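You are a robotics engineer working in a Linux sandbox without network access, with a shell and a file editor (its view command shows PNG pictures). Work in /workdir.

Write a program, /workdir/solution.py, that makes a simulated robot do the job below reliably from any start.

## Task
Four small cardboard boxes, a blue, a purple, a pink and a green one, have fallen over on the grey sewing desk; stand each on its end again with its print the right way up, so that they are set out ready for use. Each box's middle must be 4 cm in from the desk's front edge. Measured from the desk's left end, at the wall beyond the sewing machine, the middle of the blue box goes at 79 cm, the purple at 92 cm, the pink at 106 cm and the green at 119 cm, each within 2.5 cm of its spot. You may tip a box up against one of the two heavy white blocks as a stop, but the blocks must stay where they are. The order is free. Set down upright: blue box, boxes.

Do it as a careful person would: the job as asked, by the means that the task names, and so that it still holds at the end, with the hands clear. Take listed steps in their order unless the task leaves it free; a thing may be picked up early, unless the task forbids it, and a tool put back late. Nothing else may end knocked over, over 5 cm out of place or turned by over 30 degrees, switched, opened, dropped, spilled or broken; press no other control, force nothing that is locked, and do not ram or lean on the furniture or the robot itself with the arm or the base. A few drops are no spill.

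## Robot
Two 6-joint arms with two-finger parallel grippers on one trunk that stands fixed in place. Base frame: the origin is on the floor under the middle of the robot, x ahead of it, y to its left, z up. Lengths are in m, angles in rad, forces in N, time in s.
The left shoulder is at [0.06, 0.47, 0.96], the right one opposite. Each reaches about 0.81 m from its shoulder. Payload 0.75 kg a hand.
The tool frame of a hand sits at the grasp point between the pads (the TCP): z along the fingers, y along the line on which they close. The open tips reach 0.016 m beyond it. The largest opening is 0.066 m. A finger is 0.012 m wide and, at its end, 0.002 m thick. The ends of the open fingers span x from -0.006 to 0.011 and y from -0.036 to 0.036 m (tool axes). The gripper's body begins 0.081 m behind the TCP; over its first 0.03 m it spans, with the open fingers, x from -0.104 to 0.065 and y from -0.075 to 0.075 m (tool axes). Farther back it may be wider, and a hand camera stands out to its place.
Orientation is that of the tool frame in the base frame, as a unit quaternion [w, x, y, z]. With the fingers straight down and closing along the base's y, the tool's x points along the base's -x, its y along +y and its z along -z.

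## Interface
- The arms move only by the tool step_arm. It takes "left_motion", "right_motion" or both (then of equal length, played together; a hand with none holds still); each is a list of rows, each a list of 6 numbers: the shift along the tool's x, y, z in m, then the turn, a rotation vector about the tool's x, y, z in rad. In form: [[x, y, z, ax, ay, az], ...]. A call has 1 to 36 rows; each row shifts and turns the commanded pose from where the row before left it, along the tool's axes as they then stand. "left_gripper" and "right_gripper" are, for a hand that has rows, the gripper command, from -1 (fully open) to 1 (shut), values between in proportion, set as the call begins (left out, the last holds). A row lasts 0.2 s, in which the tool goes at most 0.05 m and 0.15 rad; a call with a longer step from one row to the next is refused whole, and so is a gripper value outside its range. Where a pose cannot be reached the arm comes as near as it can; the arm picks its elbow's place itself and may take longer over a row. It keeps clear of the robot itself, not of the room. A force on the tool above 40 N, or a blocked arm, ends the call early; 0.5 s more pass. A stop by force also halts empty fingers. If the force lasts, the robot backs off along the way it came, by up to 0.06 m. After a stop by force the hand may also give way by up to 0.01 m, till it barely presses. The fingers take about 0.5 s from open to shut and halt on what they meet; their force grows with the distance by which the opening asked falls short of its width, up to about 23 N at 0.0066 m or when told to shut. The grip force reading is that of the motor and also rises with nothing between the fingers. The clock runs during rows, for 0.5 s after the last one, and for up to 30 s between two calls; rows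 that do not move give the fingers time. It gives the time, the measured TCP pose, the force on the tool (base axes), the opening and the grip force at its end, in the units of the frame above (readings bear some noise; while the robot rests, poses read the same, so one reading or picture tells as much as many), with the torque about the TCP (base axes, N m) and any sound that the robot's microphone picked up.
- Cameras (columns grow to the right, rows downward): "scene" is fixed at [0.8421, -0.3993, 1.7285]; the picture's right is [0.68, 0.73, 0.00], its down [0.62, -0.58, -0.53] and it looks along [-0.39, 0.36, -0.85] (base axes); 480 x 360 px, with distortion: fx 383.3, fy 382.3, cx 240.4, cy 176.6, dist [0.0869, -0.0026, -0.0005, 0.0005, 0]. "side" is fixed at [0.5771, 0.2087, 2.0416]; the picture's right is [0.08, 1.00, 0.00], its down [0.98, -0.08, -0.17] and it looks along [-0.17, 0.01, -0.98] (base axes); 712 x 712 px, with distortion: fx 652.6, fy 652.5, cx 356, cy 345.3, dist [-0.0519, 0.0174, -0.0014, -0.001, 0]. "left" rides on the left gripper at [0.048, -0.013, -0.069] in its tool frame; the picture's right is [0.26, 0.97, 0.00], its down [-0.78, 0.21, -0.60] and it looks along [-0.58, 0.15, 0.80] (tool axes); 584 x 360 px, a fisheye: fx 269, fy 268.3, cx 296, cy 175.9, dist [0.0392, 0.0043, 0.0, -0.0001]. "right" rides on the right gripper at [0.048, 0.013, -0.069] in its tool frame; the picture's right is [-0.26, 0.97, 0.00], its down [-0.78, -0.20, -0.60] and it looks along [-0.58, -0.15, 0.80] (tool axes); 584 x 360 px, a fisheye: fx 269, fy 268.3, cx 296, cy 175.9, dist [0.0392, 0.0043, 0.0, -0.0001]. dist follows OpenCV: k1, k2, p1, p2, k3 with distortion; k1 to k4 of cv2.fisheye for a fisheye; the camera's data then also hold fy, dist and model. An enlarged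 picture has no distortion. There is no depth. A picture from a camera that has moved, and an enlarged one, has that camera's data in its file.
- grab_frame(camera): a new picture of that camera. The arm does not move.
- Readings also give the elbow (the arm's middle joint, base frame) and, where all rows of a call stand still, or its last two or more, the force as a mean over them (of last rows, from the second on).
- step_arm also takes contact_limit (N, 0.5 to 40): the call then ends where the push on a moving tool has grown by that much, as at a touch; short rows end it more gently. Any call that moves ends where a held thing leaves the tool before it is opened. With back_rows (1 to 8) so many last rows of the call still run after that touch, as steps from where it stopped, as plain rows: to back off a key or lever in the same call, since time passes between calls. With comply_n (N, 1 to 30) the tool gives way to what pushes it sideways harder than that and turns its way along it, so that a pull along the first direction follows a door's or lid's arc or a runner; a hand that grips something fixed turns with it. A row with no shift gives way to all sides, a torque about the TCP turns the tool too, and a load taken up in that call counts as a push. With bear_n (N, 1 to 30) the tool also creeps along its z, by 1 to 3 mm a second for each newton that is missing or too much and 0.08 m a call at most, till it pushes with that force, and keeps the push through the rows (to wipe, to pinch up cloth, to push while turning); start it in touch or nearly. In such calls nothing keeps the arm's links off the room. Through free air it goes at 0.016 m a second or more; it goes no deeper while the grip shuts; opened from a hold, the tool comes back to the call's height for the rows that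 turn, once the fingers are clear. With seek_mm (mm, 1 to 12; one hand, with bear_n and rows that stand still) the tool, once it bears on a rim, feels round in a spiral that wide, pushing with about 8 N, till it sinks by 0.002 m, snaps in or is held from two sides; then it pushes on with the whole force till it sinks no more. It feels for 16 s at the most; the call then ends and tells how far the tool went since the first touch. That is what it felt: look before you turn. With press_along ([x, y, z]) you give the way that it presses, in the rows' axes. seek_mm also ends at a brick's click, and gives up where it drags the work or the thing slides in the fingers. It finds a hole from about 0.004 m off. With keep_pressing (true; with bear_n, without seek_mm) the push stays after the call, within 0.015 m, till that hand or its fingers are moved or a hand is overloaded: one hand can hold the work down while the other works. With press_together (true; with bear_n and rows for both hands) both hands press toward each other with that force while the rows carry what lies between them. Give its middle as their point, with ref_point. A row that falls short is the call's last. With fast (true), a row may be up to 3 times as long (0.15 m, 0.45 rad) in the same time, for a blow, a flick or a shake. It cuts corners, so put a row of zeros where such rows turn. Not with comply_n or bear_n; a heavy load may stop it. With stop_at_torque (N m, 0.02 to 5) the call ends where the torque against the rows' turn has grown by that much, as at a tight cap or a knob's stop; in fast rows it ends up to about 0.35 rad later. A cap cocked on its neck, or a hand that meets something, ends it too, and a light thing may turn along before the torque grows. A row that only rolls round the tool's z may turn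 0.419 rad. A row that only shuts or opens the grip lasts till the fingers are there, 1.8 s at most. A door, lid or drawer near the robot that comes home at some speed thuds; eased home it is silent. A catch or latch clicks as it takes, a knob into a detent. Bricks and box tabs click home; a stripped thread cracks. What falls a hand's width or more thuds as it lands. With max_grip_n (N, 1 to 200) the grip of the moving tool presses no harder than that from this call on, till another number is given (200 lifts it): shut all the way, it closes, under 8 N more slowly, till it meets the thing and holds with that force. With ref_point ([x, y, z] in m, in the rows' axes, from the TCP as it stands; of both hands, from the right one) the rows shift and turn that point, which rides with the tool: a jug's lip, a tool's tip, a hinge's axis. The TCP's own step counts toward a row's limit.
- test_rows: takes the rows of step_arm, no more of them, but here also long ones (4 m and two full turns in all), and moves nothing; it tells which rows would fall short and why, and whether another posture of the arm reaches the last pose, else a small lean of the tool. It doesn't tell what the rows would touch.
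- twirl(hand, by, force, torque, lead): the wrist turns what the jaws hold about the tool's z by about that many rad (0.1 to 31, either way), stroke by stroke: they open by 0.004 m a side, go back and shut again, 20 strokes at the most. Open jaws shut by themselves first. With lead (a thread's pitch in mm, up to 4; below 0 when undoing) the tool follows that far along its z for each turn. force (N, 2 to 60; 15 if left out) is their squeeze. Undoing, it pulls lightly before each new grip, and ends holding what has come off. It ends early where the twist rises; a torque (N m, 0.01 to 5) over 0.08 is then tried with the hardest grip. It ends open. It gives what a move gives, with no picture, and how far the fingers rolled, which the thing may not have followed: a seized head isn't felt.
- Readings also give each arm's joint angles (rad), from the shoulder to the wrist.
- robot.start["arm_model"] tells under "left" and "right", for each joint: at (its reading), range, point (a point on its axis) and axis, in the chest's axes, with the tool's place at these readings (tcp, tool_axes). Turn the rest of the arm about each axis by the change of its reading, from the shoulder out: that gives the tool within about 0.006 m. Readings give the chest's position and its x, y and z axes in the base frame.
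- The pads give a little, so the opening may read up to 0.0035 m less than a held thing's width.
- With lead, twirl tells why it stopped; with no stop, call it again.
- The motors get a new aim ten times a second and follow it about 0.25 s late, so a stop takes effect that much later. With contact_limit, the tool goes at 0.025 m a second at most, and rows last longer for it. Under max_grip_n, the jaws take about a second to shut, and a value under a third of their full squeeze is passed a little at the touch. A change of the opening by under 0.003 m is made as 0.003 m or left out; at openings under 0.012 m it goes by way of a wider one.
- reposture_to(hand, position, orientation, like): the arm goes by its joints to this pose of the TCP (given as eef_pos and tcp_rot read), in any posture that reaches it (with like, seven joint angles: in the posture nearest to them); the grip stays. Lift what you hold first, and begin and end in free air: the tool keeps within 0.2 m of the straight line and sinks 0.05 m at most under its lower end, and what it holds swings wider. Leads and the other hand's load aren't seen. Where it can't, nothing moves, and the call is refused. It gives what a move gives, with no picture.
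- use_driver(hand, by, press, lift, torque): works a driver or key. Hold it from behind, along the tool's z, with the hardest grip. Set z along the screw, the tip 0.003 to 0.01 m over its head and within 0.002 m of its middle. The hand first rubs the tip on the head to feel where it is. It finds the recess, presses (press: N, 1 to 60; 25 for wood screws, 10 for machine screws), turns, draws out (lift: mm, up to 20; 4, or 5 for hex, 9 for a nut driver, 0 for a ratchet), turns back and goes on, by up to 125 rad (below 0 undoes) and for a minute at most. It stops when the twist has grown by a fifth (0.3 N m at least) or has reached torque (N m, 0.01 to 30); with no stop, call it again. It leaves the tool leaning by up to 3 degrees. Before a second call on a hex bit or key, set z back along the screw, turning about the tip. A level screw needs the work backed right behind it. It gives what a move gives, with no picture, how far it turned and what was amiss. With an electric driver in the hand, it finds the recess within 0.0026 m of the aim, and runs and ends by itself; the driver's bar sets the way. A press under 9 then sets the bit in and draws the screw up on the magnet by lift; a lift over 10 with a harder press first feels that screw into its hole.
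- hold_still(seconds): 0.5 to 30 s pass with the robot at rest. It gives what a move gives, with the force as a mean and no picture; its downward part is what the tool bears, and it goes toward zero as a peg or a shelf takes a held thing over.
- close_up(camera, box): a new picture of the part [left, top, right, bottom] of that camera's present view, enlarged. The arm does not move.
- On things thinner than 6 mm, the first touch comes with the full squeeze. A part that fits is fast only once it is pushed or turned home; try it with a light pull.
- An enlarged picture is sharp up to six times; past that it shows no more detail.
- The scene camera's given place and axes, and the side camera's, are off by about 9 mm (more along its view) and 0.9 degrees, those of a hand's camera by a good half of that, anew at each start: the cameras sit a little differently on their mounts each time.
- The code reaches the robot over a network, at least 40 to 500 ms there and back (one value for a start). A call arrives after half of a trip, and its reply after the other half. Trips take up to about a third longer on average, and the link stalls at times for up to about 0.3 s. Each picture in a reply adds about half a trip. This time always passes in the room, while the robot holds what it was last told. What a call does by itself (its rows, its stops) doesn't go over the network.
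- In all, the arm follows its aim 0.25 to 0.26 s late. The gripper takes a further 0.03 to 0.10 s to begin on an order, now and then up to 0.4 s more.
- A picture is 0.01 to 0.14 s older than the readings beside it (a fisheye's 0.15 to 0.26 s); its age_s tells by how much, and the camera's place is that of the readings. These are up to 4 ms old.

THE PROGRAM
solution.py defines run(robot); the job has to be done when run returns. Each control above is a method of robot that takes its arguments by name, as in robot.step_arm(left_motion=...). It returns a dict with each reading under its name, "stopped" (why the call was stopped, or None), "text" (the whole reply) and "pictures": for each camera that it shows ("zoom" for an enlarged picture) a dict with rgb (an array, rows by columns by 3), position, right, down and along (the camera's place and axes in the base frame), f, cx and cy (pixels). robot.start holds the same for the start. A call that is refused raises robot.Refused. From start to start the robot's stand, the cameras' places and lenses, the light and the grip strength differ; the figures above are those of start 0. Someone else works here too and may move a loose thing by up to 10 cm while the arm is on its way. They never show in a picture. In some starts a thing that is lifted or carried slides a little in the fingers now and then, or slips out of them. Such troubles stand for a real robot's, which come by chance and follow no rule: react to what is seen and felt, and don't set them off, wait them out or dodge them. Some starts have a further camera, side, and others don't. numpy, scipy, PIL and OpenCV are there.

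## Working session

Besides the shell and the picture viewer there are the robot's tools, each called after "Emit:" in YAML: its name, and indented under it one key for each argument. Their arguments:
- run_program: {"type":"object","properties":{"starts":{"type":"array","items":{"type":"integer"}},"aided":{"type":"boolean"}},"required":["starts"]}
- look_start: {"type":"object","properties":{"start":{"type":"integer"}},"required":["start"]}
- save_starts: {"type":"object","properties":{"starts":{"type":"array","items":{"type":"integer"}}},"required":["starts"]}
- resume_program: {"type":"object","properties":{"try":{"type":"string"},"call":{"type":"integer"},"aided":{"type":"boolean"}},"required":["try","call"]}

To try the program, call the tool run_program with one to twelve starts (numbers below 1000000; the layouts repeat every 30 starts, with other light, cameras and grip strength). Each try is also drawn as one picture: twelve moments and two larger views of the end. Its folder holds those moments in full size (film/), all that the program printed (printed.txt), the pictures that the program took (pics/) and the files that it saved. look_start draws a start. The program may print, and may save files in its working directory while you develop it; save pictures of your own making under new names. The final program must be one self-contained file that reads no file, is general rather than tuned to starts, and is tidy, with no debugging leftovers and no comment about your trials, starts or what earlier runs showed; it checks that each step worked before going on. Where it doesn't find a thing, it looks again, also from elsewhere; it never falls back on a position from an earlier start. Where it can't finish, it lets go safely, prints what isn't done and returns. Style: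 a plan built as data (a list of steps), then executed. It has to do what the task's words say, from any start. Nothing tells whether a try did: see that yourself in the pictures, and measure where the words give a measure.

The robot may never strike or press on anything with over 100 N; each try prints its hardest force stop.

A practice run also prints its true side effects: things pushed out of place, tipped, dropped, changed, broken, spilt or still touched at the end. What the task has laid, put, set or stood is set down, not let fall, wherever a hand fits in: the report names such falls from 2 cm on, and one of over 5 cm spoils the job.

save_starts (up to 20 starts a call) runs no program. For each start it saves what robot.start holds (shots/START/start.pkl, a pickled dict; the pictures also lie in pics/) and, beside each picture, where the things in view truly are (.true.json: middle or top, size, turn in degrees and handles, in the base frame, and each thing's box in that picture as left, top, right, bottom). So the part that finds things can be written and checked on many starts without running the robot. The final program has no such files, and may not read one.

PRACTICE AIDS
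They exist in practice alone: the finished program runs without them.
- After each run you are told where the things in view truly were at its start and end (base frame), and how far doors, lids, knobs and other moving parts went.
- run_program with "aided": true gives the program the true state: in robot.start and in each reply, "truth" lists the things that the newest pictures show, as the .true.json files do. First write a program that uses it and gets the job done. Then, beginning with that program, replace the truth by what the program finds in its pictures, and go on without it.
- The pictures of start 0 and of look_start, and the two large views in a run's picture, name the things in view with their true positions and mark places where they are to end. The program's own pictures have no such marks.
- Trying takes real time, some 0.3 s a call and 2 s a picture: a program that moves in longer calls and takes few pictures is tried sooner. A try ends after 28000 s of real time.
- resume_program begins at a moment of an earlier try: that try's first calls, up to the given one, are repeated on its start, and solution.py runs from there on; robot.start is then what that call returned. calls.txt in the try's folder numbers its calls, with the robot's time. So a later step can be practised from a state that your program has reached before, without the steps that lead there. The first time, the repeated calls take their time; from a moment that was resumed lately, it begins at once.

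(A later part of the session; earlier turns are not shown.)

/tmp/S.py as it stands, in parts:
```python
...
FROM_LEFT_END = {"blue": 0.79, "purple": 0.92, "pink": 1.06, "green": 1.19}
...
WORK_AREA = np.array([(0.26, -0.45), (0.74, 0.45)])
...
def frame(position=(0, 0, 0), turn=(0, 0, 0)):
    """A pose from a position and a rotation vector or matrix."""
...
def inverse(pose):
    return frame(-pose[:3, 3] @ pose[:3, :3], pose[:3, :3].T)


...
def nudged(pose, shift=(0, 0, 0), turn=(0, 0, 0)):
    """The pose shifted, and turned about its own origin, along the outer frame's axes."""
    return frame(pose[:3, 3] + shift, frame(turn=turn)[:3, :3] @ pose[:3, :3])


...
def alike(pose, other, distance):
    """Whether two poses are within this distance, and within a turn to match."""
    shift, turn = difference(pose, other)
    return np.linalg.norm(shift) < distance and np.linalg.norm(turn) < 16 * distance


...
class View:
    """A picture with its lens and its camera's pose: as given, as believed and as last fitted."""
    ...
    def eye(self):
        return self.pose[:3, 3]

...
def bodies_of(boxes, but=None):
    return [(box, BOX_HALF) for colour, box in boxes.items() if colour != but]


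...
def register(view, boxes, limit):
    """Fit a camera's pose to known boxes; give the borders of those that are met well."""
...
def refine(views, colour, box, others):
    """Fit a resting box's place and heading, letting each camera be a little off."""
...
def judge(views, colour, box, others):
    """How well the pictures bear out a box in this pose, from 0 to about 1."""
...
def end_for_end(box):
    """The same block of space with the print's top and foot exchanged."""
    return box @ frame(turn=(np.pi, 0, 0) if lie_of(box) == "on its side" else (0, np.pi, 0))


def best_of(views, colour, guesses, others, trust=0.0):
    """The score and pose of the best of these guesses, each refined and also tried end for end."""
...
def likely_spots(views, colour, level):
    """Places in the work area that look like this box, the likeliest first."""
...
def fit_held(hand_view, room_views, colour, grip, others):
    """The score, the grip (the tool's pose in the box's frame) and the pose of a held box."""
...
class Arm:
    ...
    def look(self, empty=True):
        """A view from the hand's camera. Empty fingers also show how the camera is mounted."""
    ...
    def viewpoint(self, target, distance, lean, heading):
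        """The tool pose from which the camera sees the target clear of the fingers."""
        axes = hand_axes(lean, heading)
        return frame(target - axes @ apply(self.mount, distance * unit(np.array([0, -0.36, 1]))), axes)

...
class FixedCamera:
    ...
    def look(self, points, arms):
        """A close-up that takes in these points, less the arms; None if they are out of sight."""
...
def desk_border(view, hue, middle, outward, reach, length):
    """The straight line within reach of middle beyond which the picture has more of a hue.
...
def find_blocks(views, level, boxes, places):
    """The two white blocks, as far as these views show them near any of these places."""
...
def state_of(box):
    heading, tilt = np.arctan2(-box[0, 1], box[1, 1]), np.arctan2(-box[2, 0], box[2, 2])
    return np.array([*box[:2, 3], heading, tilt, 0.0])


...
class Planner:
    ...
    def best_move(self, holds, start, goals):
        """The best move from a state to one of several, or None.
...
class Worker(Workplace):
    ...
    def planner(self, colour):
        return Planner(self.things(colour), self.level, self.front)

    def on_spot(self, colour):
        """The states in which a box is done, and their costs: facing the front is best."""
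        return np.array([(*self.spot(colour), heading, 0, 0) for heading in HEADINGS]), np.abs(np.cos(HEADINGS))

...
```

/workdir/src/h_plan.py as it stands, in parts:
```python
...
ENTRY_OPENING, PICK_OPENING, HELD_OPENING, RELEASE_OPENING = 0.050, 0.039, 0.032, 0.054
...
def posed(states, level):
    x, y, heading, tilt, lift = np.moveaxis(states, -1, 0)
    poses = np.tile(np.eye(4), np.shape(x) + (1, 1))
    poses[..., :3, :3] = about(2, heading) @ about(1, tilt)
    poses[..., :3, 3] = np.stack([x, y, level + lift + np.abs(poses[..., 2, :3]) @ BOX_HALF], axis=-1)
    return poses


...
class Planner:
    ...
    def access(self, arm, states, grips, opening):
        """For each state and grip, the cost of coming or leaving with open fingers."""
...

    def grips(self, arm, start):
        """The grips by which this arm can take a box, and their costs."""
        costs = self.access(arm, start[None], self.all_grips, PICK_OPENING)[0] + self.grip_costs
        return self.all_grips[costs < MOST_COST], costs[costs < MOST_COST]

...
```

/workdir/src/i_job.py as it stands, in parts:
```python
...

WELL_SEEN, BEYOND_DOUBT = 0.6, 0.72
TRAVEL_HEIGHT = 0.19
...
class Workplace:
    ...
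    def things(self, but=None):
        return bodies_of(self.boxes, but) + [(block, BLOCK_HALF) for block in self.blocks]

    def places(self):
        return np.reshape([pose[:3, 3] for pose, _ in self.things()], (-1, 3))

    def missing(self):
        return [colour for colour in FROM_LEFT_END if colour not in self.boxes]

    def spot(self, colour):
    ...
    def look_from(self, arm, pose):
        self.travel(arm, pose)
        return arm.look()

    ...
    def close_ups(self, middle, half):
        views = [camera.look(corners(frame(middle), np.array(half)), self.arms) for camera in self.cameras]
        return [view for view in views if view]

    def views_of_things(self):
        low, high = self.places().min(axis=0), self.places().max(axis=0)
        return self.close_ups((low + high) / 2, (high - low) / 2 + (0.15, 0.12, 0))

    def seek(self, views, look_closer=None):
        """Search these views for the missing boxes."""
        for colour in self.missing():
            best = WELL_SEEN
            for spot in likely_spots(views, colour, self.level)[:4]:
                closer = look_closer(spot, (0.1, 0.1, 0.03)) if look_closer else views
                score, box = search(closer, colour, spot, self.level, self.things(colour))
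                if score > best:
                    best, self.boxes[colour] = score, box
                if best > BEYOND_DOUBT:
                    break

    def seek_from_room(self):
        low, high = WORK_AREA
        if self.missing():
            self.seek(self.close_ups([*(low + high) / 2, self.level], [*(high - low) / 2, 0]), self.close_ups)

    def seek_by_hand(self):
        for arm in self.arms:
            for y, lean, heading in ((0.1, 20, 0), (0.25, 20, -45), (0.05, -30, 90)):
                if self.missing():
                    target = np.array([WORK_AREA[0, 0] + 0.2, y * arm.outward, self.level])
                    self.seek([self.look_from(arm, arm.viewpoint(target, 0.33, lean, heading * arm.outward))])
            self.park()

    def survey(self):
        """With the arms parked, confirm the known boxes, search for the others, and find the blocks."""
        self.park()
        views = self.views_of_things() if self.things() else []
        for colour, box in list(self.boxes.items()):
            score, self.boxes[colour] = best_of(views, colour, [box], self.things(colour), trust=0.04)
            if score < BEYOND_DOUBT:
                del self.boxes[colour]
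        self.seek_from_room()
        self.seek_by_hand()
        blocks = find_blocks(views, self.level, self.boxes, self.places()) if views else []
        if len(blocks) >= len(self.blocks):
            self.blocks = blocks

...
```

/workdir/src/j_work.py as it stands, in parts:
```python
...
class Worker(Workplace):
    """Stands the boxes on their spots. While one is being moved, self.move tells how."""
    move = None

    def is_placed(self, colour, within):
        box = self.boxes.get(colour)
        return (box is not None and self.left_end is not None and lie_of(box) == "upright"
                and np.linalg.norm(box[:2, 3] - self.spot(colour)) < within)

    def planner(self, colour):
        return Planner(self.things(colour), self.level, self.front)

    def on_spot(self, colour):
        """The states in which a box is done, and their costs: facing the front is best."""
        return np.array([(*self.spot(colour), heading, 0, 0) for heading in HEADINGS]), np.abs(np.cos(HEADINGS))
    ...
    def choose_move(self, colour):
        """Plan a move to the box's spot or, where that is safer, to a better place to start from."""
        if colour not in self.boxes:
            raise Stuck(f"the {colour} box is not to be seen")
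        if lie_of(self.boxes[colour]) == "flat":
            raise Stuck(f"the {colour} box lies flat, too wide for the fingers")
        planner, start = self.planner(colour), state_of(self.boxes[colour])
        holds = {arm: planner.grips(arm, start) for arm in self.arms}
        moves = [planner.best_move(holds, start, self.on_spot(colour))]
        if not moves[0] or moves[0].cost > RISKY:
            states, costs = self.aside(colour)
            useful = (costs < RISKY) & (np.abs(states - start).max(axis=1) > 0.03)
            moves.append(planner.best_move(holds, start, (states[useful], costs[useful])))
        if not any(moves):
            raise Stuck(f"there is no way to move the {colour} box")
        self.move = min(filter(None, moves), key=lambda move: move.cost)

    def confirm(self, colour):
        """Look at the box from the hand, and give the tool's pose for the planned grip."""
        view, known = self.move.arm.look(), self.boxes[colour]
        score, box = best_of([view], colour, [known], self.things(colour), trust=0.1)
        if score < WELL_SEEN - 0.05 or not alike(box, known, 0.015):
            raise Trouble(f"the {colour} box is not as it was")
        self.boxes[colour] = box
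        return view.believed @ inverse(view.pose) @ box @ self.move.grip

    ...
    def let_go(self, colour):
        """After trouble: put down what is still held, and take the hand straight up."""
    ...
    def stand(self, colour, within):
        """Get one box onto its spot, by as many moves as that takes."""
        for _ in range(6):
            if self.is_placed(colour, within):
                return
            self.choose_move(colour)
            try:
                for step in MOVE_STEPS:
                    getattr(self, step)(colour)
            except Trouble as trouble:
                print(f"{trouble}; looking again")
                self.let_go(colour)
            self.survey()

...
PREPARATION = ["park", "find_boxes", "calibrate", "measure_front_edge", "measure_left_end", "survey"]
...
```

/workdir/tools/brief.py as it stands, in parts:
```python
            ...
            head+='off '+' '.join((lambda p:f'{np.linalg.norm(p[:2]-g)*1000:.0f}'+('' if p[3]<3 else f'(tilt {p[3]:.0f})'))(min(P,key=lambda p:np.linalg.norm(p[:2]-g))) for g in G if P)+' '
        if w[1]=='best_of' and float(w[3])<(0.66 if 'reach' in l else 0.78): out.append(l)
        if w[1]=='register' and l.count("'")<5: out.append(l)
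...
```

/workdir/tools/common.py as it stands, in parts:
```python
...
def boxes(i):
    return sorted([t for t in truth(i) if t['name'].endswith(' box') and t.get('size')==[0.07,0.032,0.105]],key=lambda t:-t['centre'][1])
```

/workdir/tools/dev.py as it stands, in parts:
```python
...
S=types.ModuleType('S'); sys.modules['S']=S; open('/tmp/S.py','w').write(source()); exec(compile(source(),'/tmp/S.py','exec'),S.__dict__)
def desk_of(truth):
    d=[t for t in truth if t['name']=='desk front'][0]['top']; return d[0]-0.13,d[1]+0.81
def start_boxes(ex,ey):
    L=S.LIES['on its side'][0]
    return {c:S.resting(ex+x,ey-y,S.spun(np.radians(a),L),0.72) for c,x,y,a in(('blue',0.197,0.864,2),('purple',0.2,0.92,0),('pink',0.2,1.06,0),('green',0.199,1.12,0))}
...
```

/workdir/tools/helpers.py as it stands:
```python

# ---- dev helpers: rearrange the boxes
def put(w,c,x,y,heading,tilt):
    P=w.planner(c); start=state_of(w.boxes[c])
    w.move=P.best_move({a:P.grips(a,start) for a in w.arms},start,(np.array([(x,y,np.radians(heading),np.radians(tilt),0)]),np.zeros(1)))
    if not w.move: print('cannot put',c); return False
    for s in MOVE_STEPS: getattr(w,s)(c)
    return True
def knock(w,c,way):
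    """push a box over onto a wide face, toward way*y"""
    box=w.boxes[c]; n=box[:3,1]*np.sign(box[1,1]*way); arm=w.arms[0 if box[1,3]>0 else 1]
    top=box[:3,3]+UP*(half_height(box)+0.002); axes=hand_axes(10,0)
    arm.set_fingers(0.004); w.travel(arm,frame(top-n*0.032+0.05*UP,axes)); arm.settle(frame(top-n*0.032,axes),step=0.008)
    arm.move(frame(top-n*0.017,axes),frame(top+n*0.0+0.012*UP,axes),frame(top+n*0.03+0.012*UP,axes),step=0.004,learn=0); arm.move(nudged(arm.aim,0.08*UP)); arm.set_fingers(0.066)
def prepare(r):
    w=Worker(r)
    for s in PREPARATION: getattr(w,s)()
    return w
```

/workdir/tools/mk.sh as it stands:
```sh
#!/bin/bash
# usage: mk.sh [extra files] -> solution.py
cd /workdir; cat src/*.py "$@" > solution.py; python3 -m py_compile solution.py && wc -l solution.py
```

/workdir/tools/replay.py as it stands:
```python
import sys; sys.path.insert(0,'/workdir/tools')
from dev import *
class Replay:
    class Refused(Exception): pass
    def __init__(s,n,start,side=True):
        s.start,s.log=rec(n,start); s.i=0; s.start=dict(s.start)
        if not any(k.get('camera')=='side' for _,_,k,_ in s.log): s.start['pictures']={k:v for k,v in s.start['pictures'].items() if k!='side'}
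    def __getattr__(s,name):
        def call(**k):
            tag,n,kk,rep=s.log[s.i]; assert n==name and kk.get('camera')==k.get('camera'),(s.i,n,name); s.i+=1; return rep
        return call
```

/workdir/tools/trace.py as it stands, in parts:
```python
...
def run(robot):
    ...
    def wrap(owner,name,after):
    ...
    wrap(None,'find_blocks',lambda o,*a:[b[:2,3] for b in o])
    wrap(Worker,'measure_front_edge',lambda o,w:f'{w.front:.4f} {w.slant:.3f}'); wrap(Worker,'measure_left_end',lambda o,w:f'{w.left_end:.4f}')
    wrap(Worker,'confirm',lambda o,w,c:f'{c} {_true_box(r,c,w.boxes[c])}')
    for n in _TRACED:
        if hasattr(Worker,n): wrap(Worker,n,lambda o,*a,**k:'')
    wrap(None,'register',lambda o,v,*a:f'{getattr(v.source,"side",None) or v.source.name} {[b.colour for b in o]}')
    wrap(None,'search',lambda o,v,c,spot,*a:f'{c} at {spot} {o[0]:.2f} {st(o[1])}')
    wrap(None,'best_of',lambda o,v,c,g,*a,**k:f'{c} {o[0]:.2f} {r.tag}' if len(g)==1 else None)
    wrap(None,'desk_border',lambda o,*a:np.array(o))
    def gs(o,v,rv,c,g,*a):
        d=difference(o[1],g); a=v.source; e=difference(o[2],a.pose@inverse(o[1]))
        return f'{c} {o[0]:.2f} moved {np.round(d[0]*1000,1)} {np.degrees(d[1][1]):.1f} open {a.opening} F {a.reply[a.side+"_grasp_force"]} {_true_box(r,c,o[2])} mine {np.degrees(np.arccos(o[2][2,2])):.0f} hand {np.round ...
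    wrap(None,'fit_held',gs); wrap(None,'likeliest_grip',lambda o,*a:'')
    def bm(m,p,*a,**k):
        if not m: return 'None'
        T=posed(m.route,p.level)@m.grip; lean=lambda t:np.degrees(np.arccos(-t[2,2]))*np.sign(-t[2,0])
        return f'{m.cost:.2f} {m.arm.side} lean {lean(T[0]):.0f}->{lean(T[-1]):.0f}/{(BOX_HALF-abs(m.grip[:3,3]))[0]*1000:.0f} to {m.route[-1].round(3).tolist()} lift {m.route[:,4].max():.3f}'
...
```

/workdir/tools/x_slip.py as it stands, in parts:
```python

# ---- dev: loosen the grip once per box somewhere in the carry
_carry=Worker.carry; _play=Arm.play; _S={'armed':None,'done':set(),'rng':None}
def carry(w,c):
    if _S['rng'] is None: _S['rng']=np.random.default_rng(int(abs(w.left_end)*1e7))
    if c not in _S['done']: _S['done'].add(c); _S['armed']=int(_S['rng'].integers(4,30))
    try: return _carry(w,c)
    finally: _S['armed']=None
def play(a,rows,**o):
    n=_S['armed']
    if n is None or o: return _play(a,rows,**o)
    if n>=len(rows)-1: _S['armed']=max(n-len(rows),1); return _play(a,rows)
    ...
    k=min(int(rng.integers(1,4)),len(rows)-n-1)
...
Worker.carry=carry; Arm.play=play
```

View /workdir/view/m.png

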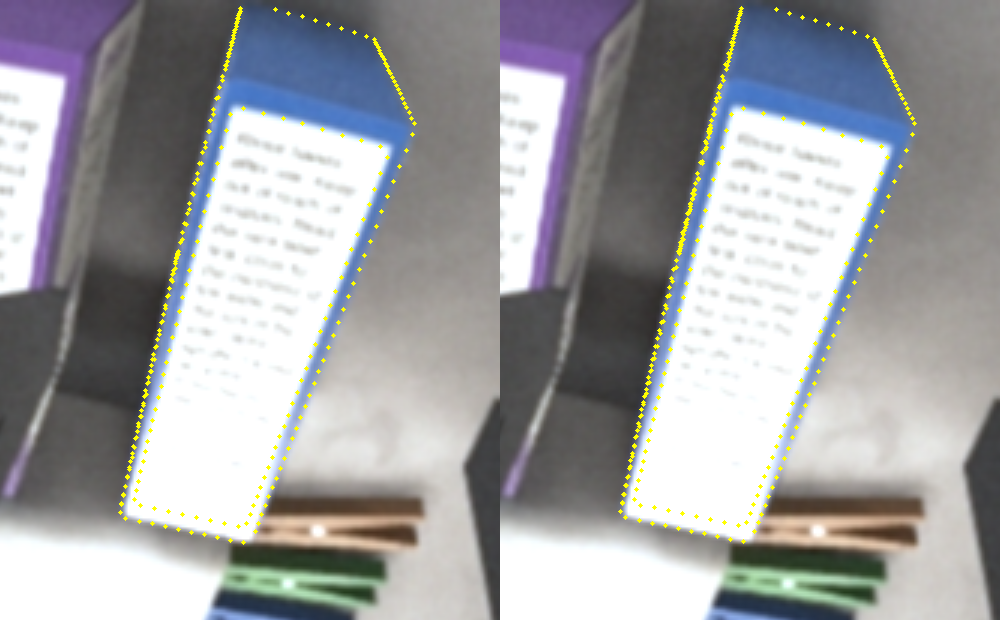

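```bash
cd /workdir && python3 - <<'E'
def rep(s,a,b):
    assert s.count(a)==1,a; return s.replace(a,b)
p='src/j_work.py'; s=open(p).read()
s=rep(s,'''        view, known = self.move.arm.look(), self.boxes[colour]
        score, box = best_of([view], colour, [known], self.things(colour), trust=0.1)
        if score < WELL_SEEN - 0.05 or not alike(box, known, 0.015):
''','''        view, known, others = self.move.arm.look(), self.boxes[colour], self.things(colour)
        box = refine([view], colour, known, others)
        if judge([view], colour, box, others) < RECOGNISED or not alike(box, known, 0.015):
''')
s=rep(s,"planner.grips(arm, start) for","planner.grips(arm, start, self.failed) for")
s=rep(s,'''While one is being moved, self.move tells how."""
    move = None
''','''While one is being moved, self.move tells how."""

    def __init__(self, robot):
        super().__init__(robot)
        self.move, self.failed = None, []
''')
s=rep(s,'''            self.choose_move(colour)
''','''            self.choose_move(colour)
            pick = self.boxes[colour] @ self.move.grip
''')
s=rep(s,'''                self.let_go(colour)
''','''                self.failed.append(pick)
                self.let_go(colour)
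''')
open(p,'w').write(s)
p='src/i_job.py'; s=open(p).read()
s=rep(s,"WELL_SEEN, BEYOND_DOUBT = 0.6, 0.72","RECOGNISED, WELL_SEEN, BEYOND_DOUBT = 0.5, 0.6, 0.72")
open(p,'w').write(s)
p='src/h_plan.py'; s=open(p).read()
s=rep(s,'''    def grips(self, arm, start):
        """The grips by which this arm can take a box, and their costs."""
        costs = self.access(arm, start[None], self.all_grips, PICK_OPENING)[0] + self.grip_costs
''','''    def grips(self, arm, start, failed):
        """The grips by which this arm can take a box, and their costs: more near a failed tool pose."""
        costs = self.access(arm, start[None], self.all_grips, PICK_OPENING)[0] + self.grip_costs
        for pose in failed:
            costs += [alike(tool, pose, 0.015) for tool in posed(start, self.level) @ self.all_grips]
''')
open(p,'w').write(s)
p='tools/helpers.py'; s=open(p).read(); s=s.replace("P.grips(a,start)","P.grips(a,start,[])"); open(p,'w').write(s)
p='tools/trace.py'; s=open(p).read()
s=s.replace("    wrap(None,'desk_border'","    wrap(None,'judge',lambda o,v,c,*a:f'{c} {o:.2f} {r.tag}' if r.tag.startswith(('hover','reach')) else None)\n    wrap(None,'desk_border'")
open(p,'w').write(s)
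p='tools/brief.py'; s=open(p).read()
s=s.replace("if w[1]=='best_of' and float(w[3])<(0.66 if 'reach' in l else 0.78): out.append(l)","if w[1]=='best_of' and float(w[3])<0.72 or w[1]=='judge' and float(w[3])<0.66: out.append(l)")
open(p,'w').write(s)
E
cat > /tmp/e.py <<'E'
import sys; sys.path.insert(0,'/workdir/tools')
from replay import *
import multiprocessing as mp
def one(a):
    r=Replay(*a); w=S.Worker(r)
    for s in S.PREPARATION[:3]: getattr(w,s)()
    ex,ey=desk_of(r.start['truth']); err=np.mean([w.boxes[c][:3,3]-b[:3,3] for c,b in start_boxes(ex,ey).items()],axis=0)
    Z=[(i,rep) for i,(tag,name,k,rep) in enumerate(r.log) if name=='close_up' and tag.startswith('survey')]
    out=f'{a[1]} '
    def margins(rep,boxes):
        v=S.View(rep['pictures']['zoom'],w.cameras[0]); t=''
        for c,b in boxes.items():
            o=S.bodies_of(boxes,c); x,y=(S.judge([v],c,S.refine([v],c,g,o),o) for g in (b,S.end_for_end(b))); t+=f'{x:.2f}/{x-y:.2f} '
        return t
    out+=margins(Z[0][1],w.boxes)+'| '
    last=[z for z in Z if z[0]>max(i for i,l in enumerate(r.log) if l[1]=='step_arm')][0][1]
    T=sorted([t for t in r.log[-1][3]['truth'] if t.get('size')==[0.07,0.032,0.105]],key=lambda t:-t['centre'][1])
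    if len(T)==4: out+=margins(last,{c:S.frame(t['centre']+err,(0,0,np.radians(t['yaw']))) for c,t in zip(S.FROM_LEFT_END,T)})
    return out
with mp.Pool(2) as p: print('\n'.join(p.map(one,[(20,s) for s in range(24,32)]+[(21,s) for s in range(32,37)],1)))
E
OMP_NUM_THREADS=1 python3 /tmp/e.py
```

```text
24 0.89/0.34 0.94/0.37 0.86/0.17 0.94/0.38 | 0.91/0.27 0.96/0.37 0.82/0.04 0.93/0.34 
25 0.95/0.51 0.94/0.42 0.94/0.28 0.89/0.48 | 0.77/0.20 0.71/0.18 0.89/0.13 0.72/0.11 
26 0.96/0.48 0.93/0.38 0.94/0.27 0.92/0.40 | 0.86/0.32 0.86/0.19 0.92/0.16 0.87/0.39 
27 0.88/0.30 0.96/0.51 0.90/0.19 0.91/0.51 | 0.82/0.18 0.92/0.28 0.91/0.15 0.94/0.34 
28 0.90/0.33 0.96/0.50 0.91/0.19 0.95/0.51 | 0.89/0.23 0.86/0.29 0.93/0.15 0.98/0.36 
29 0.89/0.37 0.97/0.57 0.91/0.24 0.94/0.56 | 0.78/0.09 0.91/0.43 0.80/0.03 0.97/0.29 
30 0.92/0.32 0.95/0.40 0.88/0.18 0.93/0.39 | 0.88/0.34 0.92/0.44 0.97/0.29 0.93/0.44 
31 0.91/0.33 0.95/0.44 0.91/0.19 0.93/0.45 | 0.85/0.27 0.92/0.39 0.94/0.27 0.91/0.36 
32 0.89/0.34 0.95/0.48 0.90/0.22 0.93/0.50 | 0.90/0.19 0.93/0.31 0.87/0.16 0.91/0.27 
33 0.95/0.52 0.94/0.43 0.94/0.28 0.89/0.47 | 0.80/0.22 0.70/0.11 0.86/0.03 0.77/0.14 
34 0.91/0.32 0.95/0.47 0.90/0.18 0.93/0.46 | 0.89/0.31 0.94/0.37 0.96/0.25 0.92/0.46 
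35 0.93/0.38 0.96/0.46 0.90/0.22 0.94/0.47 | 0.92/0.19 0.92/0.28 0.92/0.15 0.93/0.27 
36 0.92/0.38 0.97/0.55 0.90/0.23 0.94/0.55 | 0.84/0.01 0.95/0.08 0.88/0.10 0.98/0.22 
```

```bash
cd /workdir && python3 - <<'E'
def rep(s,a,b,n=1):
    assert s.count(a)==n,(a,s.count(a)); return s.replace(a,b)
p='src/i_job.py'; s=open(p).read()
s=rep(s,'''        return [colour for colour in FROM_LEFT_END if colour not in self.boxes]
''','''        """The boxes that are yet to be found, each with the score that a find has to beat."""
        return {colour: WELL_SEEN for colour in FROM_LEFT_END if colour not in self.boxes}
''')
s=rep(s,'''    def seek(self, views, look_closer=None):
        """Search these views for the missing boxes."""
        for colour in self.missing():
            best = WELL_SEEN
''','''    def seek(self, wanted, views, look_closer=None):
        """Search these views for the wanted boxes, and keep the best find of each."""
        for colour, best in wanted.items():
''')
s=rep(s,'''    def seek_from_room(self):
        low, high = WORK_AREA
        if self.missing():
            self.seek(self.close_ups([*(low + high) / 2, self.level], [*(high - low) / 2, 0]), self.close_ups)
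''','''    def seek_from_room(self, wanted):
        low, high = WORK_AREA
        if wanted:
            views = self.close_ups([*(low + high) / 2, self.level], [*(high - low) / 2, 0])
            self.seek(wanted, views, self.close_ups)
''')
s=rep(s,'''                    self.seek([self.look_from(arm, arm.viewpoint(target, 0.33, lean, heading * arm.outward))])
''','''                    view = self.look_from(arm, arm.viewpoint(target, 0.33, lean, heading * arm.outward))
                    self.seek(self.missing(), [view])
''')
s=rep(s,'''        views = self.views_of_things() if self.things() else []
        for colour, box in list(self.boxes.items()):
            score, self.boxes[colour] = best_of(views, colour, [box], self.things(colour), trust=0.04)
            if score < BEYOND_DOUBT:
                del self.boxes[colour]
        self.seek_from_room()
''','''        views, doubtful = self.views_of_things(), {}
        for colour, box in list(self.boxes.items()):
            score, self.boxes[colour] = best_of(views, colour, [box], self.things(colour), TRUST)
            if score < WELL_SEEN:
                del self.boxes[colour]
            elif score < BEYOND_DOUBT:
                doubtful[colour] = score + TRUST
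        self.seek_from_room({**self.missing(), **doubtful})
''')
s=rep(s,"self.places()) if views else []","self.places())")
s=rep(s,'''            self.seek_from_room()
''','''            self.seek_from_room(self.missing())
''')
s=rep(s,'''    def views_of_things(self):
''','''    def views_of_things(self):
        if not self.things():
            return []
''')
s=rep(s,'''RECOGNISED, WELL_SEEN, BEYOND_DOUBT = 0.5, 0.6, 0.72
''','''# Scores for a box in the pictures, and by how much another pose has to beat the known one.
RECOGNISED, WELL_SEEN, BEYOND_DOUBT, TRUST = 0.5, 0.6, 0.72, 0.04
''')
open(p,'w').write(s)
E
cat > /tmp/e.py <<'E'
import sys; sys.path.insert(0,'/workdir/tools')
from replay import *
r=Replay(21,33); w=S.Worker(r)
for s in S.PREPARATION: getattr(w,s)()
a=w.arms[0]; a.reply=r.log[55][3]; r.i=56; v=a.look(); c='blue'; oth=w.things(c)
rng=np.random.default_rng(0)
import warnings; warnings.simplefilter('error')
for k in range(60):
    b=S.nudged(w.boxes[c],rng.normal(size=3)*rng.choice([0.05,0.2,0.6]),rng.normal(size=3))
    x=S.refine([v],c,b,oth); j=S.judge([v],c,x,oth); S.best_of([v],c,[b],oth); assert np.isfinite(j)
    if k<12: S.fit_held(v,[],c,S.inverse(b)@a.pose,oth)
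v.hidden[:]=1; print(S.judge([v],c,S.refine([v],c,w.boxes[c],oth),oth), S.register(v,w.boxes,0.08), S.likely_spots([v],c,0.72), S.find_blocks([v],0.72,{},np.zeros((0,3))), S.desk_border(v,20,np.array([0.33,0.2,0.72]),np.array([-1.,0,0]),0.13,0.11))
P=w.planner(c); st=S.state_of(w.boxes[c]); print(P.best_move({a:P.grips(a,st,[np.eye(4)])},st,(np.zeros((0,5)),np.zeros(0))), P.best_move({a:P.grips(a,st+[2,0,0,0,0],[])},st,w.on_spot(c)))
E
OMP_NUM_THREADS=1 python3 /tmp/e.py; tools/mk.sh tools/rec.py tools/trace.py tools/x_slip.py
```

```text
0.0 [] [] [] (np.float64(0.0), np.float64(-0.123), np.float64(0.05))
None None
1635 solution.py
```

Emit:
run_program:
  starts: [37,38,39,40,3]
  aided: true

```text
start 37: the program ran to its end; ended at 606 s after 413 calls; force stops 0; side effects: none; picture: runs/022_start37/film.png
truly, at the start (base frame, m): fabric dye box middle [0.487, 0.176, 0.755], turned 92.0 degrees; desk front top [0.42, 0.23, 0.72], turned -90.0 degrees; fabric dye box middle [0.489, -0.08, 0.755], turned 88.0 degrees; fabric dye box middle [0.49, 0.12, 0.755], turned 159.0 degrees; colour sheets box middle [0.49, -0.02, 0.755], turned -167.0 degrees; salt block middle [0.59, 0.15, 0.75], turned -90.0 degrees; clothes peg middle [0.585, 0.229, 0.725], turned -74.0 degrees; clothes peg jaw middle [0.594, 0.23, 0.725], turned to -0.0 degrees (shut 0.0, open 18.0); fabric-wrapped button blank middle [0.59, 0.33, 0.723], turned -90.0 degrees; clothes peg middle [0.615, 0.229, 0.725], turned -82.0 degrees; clothes peg jaw middle [0.624, 0.228, 0.725], turned to -0.0 degrees (shut 0.0, open 18.0); stitch dial middle [0.678, 0.505, 0.945], turned to 0.0 degrees (shut 0.0, open 180.0); salt block middle [0.59, -0.05, 0.75], turned -90.0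 degrees
truly, at the end (base frame, m): fabric dye box middle [0.331, 0.251, 0.772], turned 90.0 degrees; desk front top [0.42, 0.23, 0.72], turned -90.0 degrees; fabric dye box middle [0.332, -0.149, 0.772], turned -90.0 degrees; fabric dye box middle [0.331, 0.118, 0.772], turned -90.0 degrees; colour sheets box middle [0.329, -0.021, 0.772], turned 60.0 degrees
truly, parts that move: clothes peg jaw turns from 0 (shut) to 18 (open) degrees: -0 at the start, -0 to -0 on the way, -0 at the end; clothes peg jaw turns from 0 (shut) to 18 (open) degrees: -0 at the start, -0 to -0 on the way, -0 at the end; stitch dial turns from 0 (shut) to 180 (open) degrees: 0 at the start, 0 to 0 on the way, 0 at the end; right sewing drawer slides from 0 (shut) to 360 (open) mm: 0 at the start, 0 to 0 on the way, 0 at the end; clothes peg jaw turns from 0 (shut) to 18 (open) degrees: -0 at the start, -0 to -0 on the way, -0 at the end; contact plate of the iron dock slides from 0 (shut) to 4 (open) mm: -0 at the start, -0 to -0 on the way, -0 at the end; top desk drawer slides from 0 (shut) to 400 (open) mm: 0 at the start, 0 to 0 on the way, 0 at the end; clothes peg jaw turns from 0 (shut) to 18 (open) degrees: -0 at the start, -0 to -0 on the way, -0 at the end
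the blue box is not in the fingers; looking again
the purple box is not in the fingers; looking again
the right arm was stopped in row 2 (right hand): the held thing left the tool; looking again
the pink box is not in the fingers; looking again
all four boxes stand on their spots

start 38: the program ran to its end; ended at 565 s after 400 calls; force stops 0; side effects: none; picture: runs/022_start38/film.png
truly, at the start (base frame, m): fabric dye box middle [0.487, 0.126, 0.755], turned -88.0 degrees; desk front top [0.42, 0.18, 0.72], turned -90.0 degrees; fabric dye box middle [0.489, -0.13, 0.755], turned 1.0 degrees; fabric dye box middle [0.49, 0.07, 0.755], turned 159.0 degrees; colour sheets box middle [0.49, -0.07, 0.755], turned -167.0 degrees; salt block middle [0.59, 0.1, 0.75], turned -90.0 degrees
truly, at the end (base frame, m): fabric dye box middle [0.331, 0.206, 0.772], turned 90.0 degrees; desk front top [0.42, 0.18, 0.72], turned -90.0 degrees; fabric dye box middle [0.331, -0.194, 0.772], turned -90.0 degrees; fabric dye box middle [0.331, 0.077, 0.772], turned -91.0 degrees; colour sheets box middle [0.336, -0.066, 0.772], turned -15.0 degrees
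truly, parts that move: clothes peg jaw turns from 0 (shut) to 18 (open) degrees: -0 at the start, -0 to -0 on the way, -0 at the end; right sewing drawer slides from 0 (shut) to 360 (open) mm: 0 at the start, 0 to 0 on the way, 0 at the end; clothes peg jaw turns from 0 (shut) to 18 (open) degrees: -0 at the start, -0 to -0 on the way, -0 at the end; clothes peg jaw turns from 0 (shut) to 18 (open) degrees: -0 at the start, -0 to -0 on the way, -0 at the end; contact plate of the iron dock slides from 0 (shut) to 4 (open) mm: -0 at the start, -0 to -0 on the way, -0 at the end; stitch dial turns from 0 (shut) to 180 (open) degrees: 0 at the start, 0 to 0 on the way, 0 at the end; clutch dial turns from 0 (shut) to 90 (open) degrees: 0 at the start, 0 to 0 on the way, 0 at the end; sewing machine switch turns from 0 (shut) to 50 (open) degrees: -0 at the start, -0 to -0 on the way, -0 at the end
the blue box is not in the fingers; looking again
the purple box is not in the fingers; looking again
the green box is not in the fingers; looking again
the pink box is not in the fingers; looking again
all four boxes stand on their spots

start 39: the program ran to its end; ended at 644 s after 394 calls; force stops 0; side effects: none; picture: runs/022_start39/film.png
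truly, at the start (base frame, m): fabric dye box middle [0.537, 0.176, 0.755], turned -88.0 degrees; desk front top [0.47, 0.23, 0.72], turned -90.0 degrees; fabric dye box middle [0.539, -0.08, 0.755], turned 88.0 degrees; fabric dye box middle [0.54, 0.12, 0.755], turned 159.0 degrees; colour sheets box middle [0.54, -0.02, 0.755], turned -167.0 degrees
truly, at the end (base frame, m): fabric dye box middle [0.383, 0.237, 0.772], turned 90.0 degrees; desk front top [0.47, 0.23, 0.72], turned -90.0 degrees; fabric dye box middle [0.379, -0.163, 0.772], turned -90.0 degrees; fabric dye box middle [0.38, 0.107, 0.772], turned -120.0 degrees; colour sheets box middle [0.379, -0.034, 0.772], turned 60.0 degrees
truly, parts that move: clothes peg jaw turns from 0 (shut) to 18 (open) degrees: -0 at the start, -0 to -0 on the way, -0 at the end; right sewing drawer slides from 0 (shut) to 360 (open) mm: 0 at the start, 0 to 0 on the way, 0 at the end; clothes peg jaw turns from 0 (shut) to 18 (open) degrees: -0 at the start, -0 to -0 on the way, -0 at the end; clothes peg jaw turns from 0 (shut) to 18 (open) degrees: -0 at the start, -0 to -0 on the way, -0 at the end; contact plate of the iron dock slides from 0 (shut) to 4 (open) mm: -0 at the start, -0 to -0 on the way, -0 at the end; stitch dial turns from 0 (shut) to 180 (open) degrees: 0 at the start, 0 to 0 on the way, 0 at the end; clutch dial turns from 0 (shut) to 90 (open) degrees: 0 at the start, 0 to 0 on the way, 0 at the end; sewing machine handwheel turns from 0 (shut) to 360 (open) degrees: -0 at the start, -0 to -0 on the way, -0 at the end
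the blue box is not in the fingers; looking again
the purple box is not in the fingers; looking again
the green box is not in the fingers; looking again
the pink box is not in the fingers; looking again
the right arm was stopped in row 9 (right hand): the held thing left the tool; looking again
all four boxes stand on their spots

start 40: the program ran to its end; ended at 518 s after 362 calls; force stops 0; side effects: none; picture: runs/022_start40/film.png
truly, at the start (base frame, m): fabric dye box middle [0.487, 0.176, 0.755], turned -88.0 degrees; desk front top [0.42, 0.23, 0.72], turned -90.0 degrees; fabric dye box middle [0.489, -0.08, 0.755], turned 1.0 degrees; fabric dye box middle [0.49, 0.12, 0.755], turned 159.0 degrees; colour sheets box middle [0.49, -0.02, 0.755], turned -167.0 degrees; salt block middle [0.59, 0.15, 0.75], turned -90.0 degrees; salt block middle [0.59, -0.05, 0.75], turned -90.0 degrees
truly, at the end (base frame, m): fabric dye box middle [0.33, 0.244, 0.772], turned -90.0 degrees; desk front top [0.42, 0.23, 0.72], turned -90.0 degrees; fabric dye box middle [0.332, -0.154, 0.772], turned -90.0 degrees; fabric dye box middle [0.329, 0.115, 0.772], turned 30.0 degrees; colour sheets box middle [0.33, -0.023, 0.772], turned -90.0 degrees
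truly, parts that move: clothes peg jaw turns from 0 (shut) to 18 (open) degrees: -0 at the start, -0 to -0 on the way, -0 at the end; right sewing drawer slides from 0 (shut) to 360 (open) mm: 0 at the start, 0 to 0 on the way, 0 at the end; clothes peg jaw turns from 0 (shut) to 18 (open) degrees: -0 at the start, -0 to -0 on the way, -0 at the end; clothes peg jaw turns from 0 (shut) to 18 (open) degrees: -0 at the start, -0 to -0 on the way, -0 at the end; contact plate of the iron dock slides from 0 (shut) to 4 (open) mm: -0 at the start, -0 to -0 on the way, -0 at the end; top desk drawer slides from 0 (shut) to 400 (open) mm: 0 at the start, 0 to 0 on the way, 0 at the end; clothes peg jaw turns from 0 (shut) to 18 (open) degrees: -0 at the start, -0 to -0 on the way, -0 at the end; stitch dial turns from 0 (shut) to 180 (open) degrees: 0 at the start, 0 to 0 on the way, 0 at the end
the blue box is not in the fingers; looking again
the pink box is not in the fingers; looking again
all four boxes stand on their spots

start 3: the program ran to its end; ended at 494 s after 348 calls; force stops 0; side effects: none; picture: runs/022_start3/film.png
truly, at the start (base frame, m): fabric dye box middle [0.537, 0.176, 0.755], turned -88.0 degrees; desk front top [0.47, 0.23, 0.72], turned -90.0 degrees; fabric dye box middle [0.539, -0.08, 0.755], turned 88.0 degrees; fabric dye box middle [0.54, 0.12, 0.755], turned 159.0 degrees; colour sheets box middle [0.54, -0.02, 0.755], turned -167.0 degrees
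truly, at the end (base frame, m): fabric dye box middle [0.378, 0.249, 0.772], turned 90.0 degrees; desk front top [0.47, 0.23, 0.72], turned -90.0 degrees; fabric dye box middle [0.378, -0.152, 0.772], turned -90.0 degrees; fabric dye box middle [0.38, 0.118, 0.772], turned -90.0 degrees; colour sheets box middle [0.378, -0.023, 0.772], turned 91.0 degrees
truly, parts that move: clothes peg jaw turns from 0 (shut) to 18 (open) degrees: -0 at the start, -0 to -0 on the way, -0 at the end; right sewing drawer slides from 0 (shut) to 360 (open) mm: 0 at the start, 0 to 0 on the way, 0 at the end; clothes peg jaw turns from 0 (shut) to 18 (open) degrees: -0 at the start, -0 to -0 on the way, -0 at the end; clothes peg jaw turns from 0 (shut) to 18 (open) degrees: -0 at the start, -0 to -0 on the way, -0 at the end; contact plate of the iron dock slides from 0 (shut) to 4 (open) mm: -0 at the start, -0 to -0 on the way, -0 at the end; top desk drawer slides from 0 (shut) to 400 (open) mm: 0 at the start, 0 to 0 on the way, 0 at the end; stitch dial turns from 0 (shut) to 180 (open) degrees: 0 at the start, 0 to 0 on the way, 0 at the end; clutch dial turns from 0 (shut) to 90 (open) degrees: 0 at the start, 0 to 0 on the way, 0 at the end
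the blue box is not in the fingers; looking again
the purple box is not in the fingers; looking again
the green box is not in the fingers; looking again
all four boxes stand on their spots
```

```bash
cd /workdir && python3 tools/brief.py 22 | grep -v "TROUBLE in carry\|TROUBLE in move" | cut -c1-150
```

```text
3 map [-6. -1. -1.] lv -1 edge -7 end -0 [-3 -2  3  5] 0.013 off 2 2 4 3  |  2.80l30->-60/13 0.62l40->-50/23 1.29l60->-30/23 1.41l60->-30/23 2.04r40->
      [223] fit_held green 0.73 moved [ 0.1  0.  -0.3] -0.5 open 0.0312 F 8.5 err [-6.3  0.3 -1.8] yaw -82.0 tilt 90 mine 89 hand [-1.7 -1.  -1.5] low
      [227] fit_held green 0.89 moved [16.6  0.  -3.7] -0.2 open 0.0314 F 9.5 err [-5.6 -0.1 -1.6] yaw 48.0 tilt 90 mine 90 hand [-2.6 -1.2 -2.9] low 
      [314] fit_held pink 0.86 moved [-29.9   0.   27.5] -13.9 open 0.0314 F 8.1 err [-5.8  0.6 -1.9] yaw -74.0 tilt 0 mine 1 hand [0.5 1.1 0.7] low -
      [322] fit_held pink 0.81 moved [0.7 0.  8.2] -6.4 open 0.0317 F 8.9 err [-4.8  2.1 -0.9] yaw -81.0 tilt 8 mine 7 hand [ 4.6  3.1 -0.7] low 1
37 map [ 5.  1. -2.] lv -2 edge 6 end 1 [-3 -3  3  8] 0.015 off 1 2 1 2  |  2.77l30->-60/13 0.99l30->-59/-1 0.79l30->-60/23 1.11l60->-30/23 4.76l20->-
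      [27] register left ['blue', 'purple']
      [86] fit_held blue 0.85 moved [14.   0.  -3.2] -0.4 open 0.0312 F 8.9 err [ 3.9  1.4 -2.9] yaw -75.0 tilt 90 mine 89 hand [-2.   0.1 -1.1] low -
      [136] fit_held blue 0.73 moved [0.5 0.  0.2] 0.2 open 0.0312 F 8.4 err [ 5.2  0.8 -2.8] yaw 89.0 tilt 0 mine 0 hand [1.8 0.2 1.6] low 16
      [140] fit_held blue 0.72 moved [ 0.   0.  -0.3] -0.0 open 0.0312 F 8.9 err [ 5.   1.1 -3.2] yaw 89.0 tilt 0 mine 0 hand [1.8 0.3 1.2] low 9
      [241] fit_held purple 0.93 moved [13.2  0.  -2.7] -0.4 open 0.0312 F 8.1 err [ 5.3  2.1 -2.1] yaw 11.0 tilt 90 mine 89 hand [-1.2 -0.5 -0.9] low
      [253] fit_held purple 0.90 moved [5.3 0.  3.6] 1.1 open 0.0312 F 8.1 err [ 5.   1.9 -3.5] yaw -92.0 tilt 40 mine 39 hand [ 2.   3.4 -0.9] low 7
      [286] fit_held green 0.88 moved [16.1  0.  -3.5] -0.2 open 0.0312 F 9.0 err [ 5.1  3.2 -2.5] yaw 79.0 tilt 90 mine 90 hand [-4.2  0.1 -2.9] low 
38 map [-7. -1. -3.] lv -3 edge -7 end 3 [ 3  3  5 10] 0.012 off 6 7 7 6  |  2.82l30->-60/13 2.50l20->-70/13 1.44l60->-30/23 1.37l60->-30/12 None 1.79
      [154] fit_held purple 0.93 moved [11.   0.  -2.9] 0.2 open 0.0322 F 0.1 err [-7.  -0.6 -3.4] yaw -82.0 tilt 90 mine 90 hand [-2.5  0.9 -3.2] low
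      [301] fit_held green 0.71 moved [ 0.8  0.  -0.4] -1.7 open 0.0312 F 7.5 err [-5.6 -0.3 -3.4] yaw -102.0 tilt 90 mine 89 hand [-3.7 -0.   0. ] lo
      [373] fit_held pink 0.64 moved [ 3.3  0.  -0.5] -1.2 open 0.0312 F 8.0 err [-6.5 -1.2 -3.6] yaw 52.0 tilt 90 mine 89 hand [-2.5  0.4  0.9] low -
      [377] fit_held pink 0.66 moved [-0.2  0.  -0.2] -0.4 open 0.0312 F 7.8 err [-6.3 -1.  -3.2] yaw 149.0 tilt 91 mine 90 hand [-2.2  0.4  1. ] low 
39 map [ 2.  5. -1.] lv -1 edge 3 end -7 [-14 -14 -11  -2] 0.011 off 13 13 14 13  |  2.83l30->-60/13 0.73l40->-50/23 2.03l50->-40/23 2.05l50->-39/10 2
      [150] fit_held purple 0.93 moved [13.   0.  -3.6] -0.2 open 0.0317 F 9.0 err [ 3.   6.  -1.7] yaw 31.0 tilt 90 mine 90 hand [-2.   0.4 -0.2] low
      [271] fit_held green 0.74 moved [-0.   0.  -0.1] -0.4 open 0.0312 F 7.9 err [ 3.8  6.2 -3.7] yaw -90.0 tilt 1 mine 1 hand [-0.4  1.1 -0.2] low 1
      [275] fit_held green 0.74 moved [-0.1  0.  -0. ] 0.0 open 0.0312 F 7.7 err [ 3.8  5.7 -3.3] yaw -91.0 tilt 0 mine 0 hand [-0.1  1.2 -0.1] low 11
      [339] fit_held pink 0.89 moved [23.8  0.  -3.9] 4.4 open 0.0312 F 7.8 err [ 3.6  5.5 -2.5] yaw -60.0 tilt 51 mine 51 hand [ 2.1 -2.7 -0.4] low -
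40 map [-0.  4. -3.] lv -3 edge -1 end 1 [-5 -4 -2  6] 0.012 off 6 5 3 4  |  2.81l30->-60/13 0.94l40->-50/23 1.30l50->-40/23 3.17l27->-52/-5 2.00r40->
      [18] register left ['blue', 'purple']
      [158] fit_held purple 0.88 moved [28.9  0.   4.6] 12.4 open 0.0314 F 10.4 err [-0.2  4.7 -4.2] yaw 10.0 tilt 79 mine 79 hand [-2.2  0.3 -0.4] lo
      [217] fit_held green 0.86 moved [ 5.   0.  15.2] -0.8 open 0.0314 F 9.1 err [ 0.2  5.4 -4.7] yaw -90.0 tilt 3 mine 2 hand [ 0.7  2.4 -0.3] low -
      [301] fit_held pink 0.73 moved [-1.9  0.   1.3] -0.1 open 0.031 F 10.3 err [ 0.2  4.6 -4.9] yaw -77.0 tilt 26 mine 26 hand [-0.3 -2.8 -1.1] low 
```

```bash
cd /workdir; python3 - <<'E'
import glob,re,numpy as np
n=bad=0; E=[]
for f in sorted(glob.glob('/workdir/runs/0[012][0-9]_start*/notes.txt')):
    if int(f.split('/')[-2][:3]) not in (9,11,17,20,21,22): continue
    B=[np.array([float(x) for x in re.findall(r'-?\d+\.\d*',l.split('find_blocks')[1].split('cpu')[0])]).reshape(-1,2) for l in open(f) if 'find_blocks' in l]
    for k,b in enumerate(B):
        n+=1
        if len(b)!=2 or np.abs(np.sort(b,axis=0)-np.sort(B[0],axis=0)).max()>0.01 or abs(abs(b[0,1]-b[1,1])-0.2)>0.012: bad+=1; print(f.split('/')[-2],k,b.tolist())
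print(n,bad)
E
cat > tools/x_byhand.py <<'E'

# ---- dev: the room's cameras never find a box by search
Worker.seek_from_room=lambda w,wanted:None
_rel=Worker.release
def release(w,c):
    _rel(w,c)
    if c in('purple','green') and not getattr(w,'lost_'+c,0): setattr(w,'lost_'+c,1); del w.boxes[c]; w.boxes.pop('pink',None)
Worker.release=release
E
tools/mk.sh tools/rec.py tools/trace.py tools/x_byhand.py
```

```text
020_start27 1 [[0.584, 0.102], [0.345, 0.209]]
020_start29 1 [[0.228, 0.29], [0.589, 0.099]]
020_start29 2 [[0.226, 0.294], [0.589, 0.101]]
020_start29 3 [[0.228, 0.292], [0.589, 0.103]]
020_start29 4 [[0.228, 0.292], [0.589, 0.103]]
224 5
1626 solution.py
```

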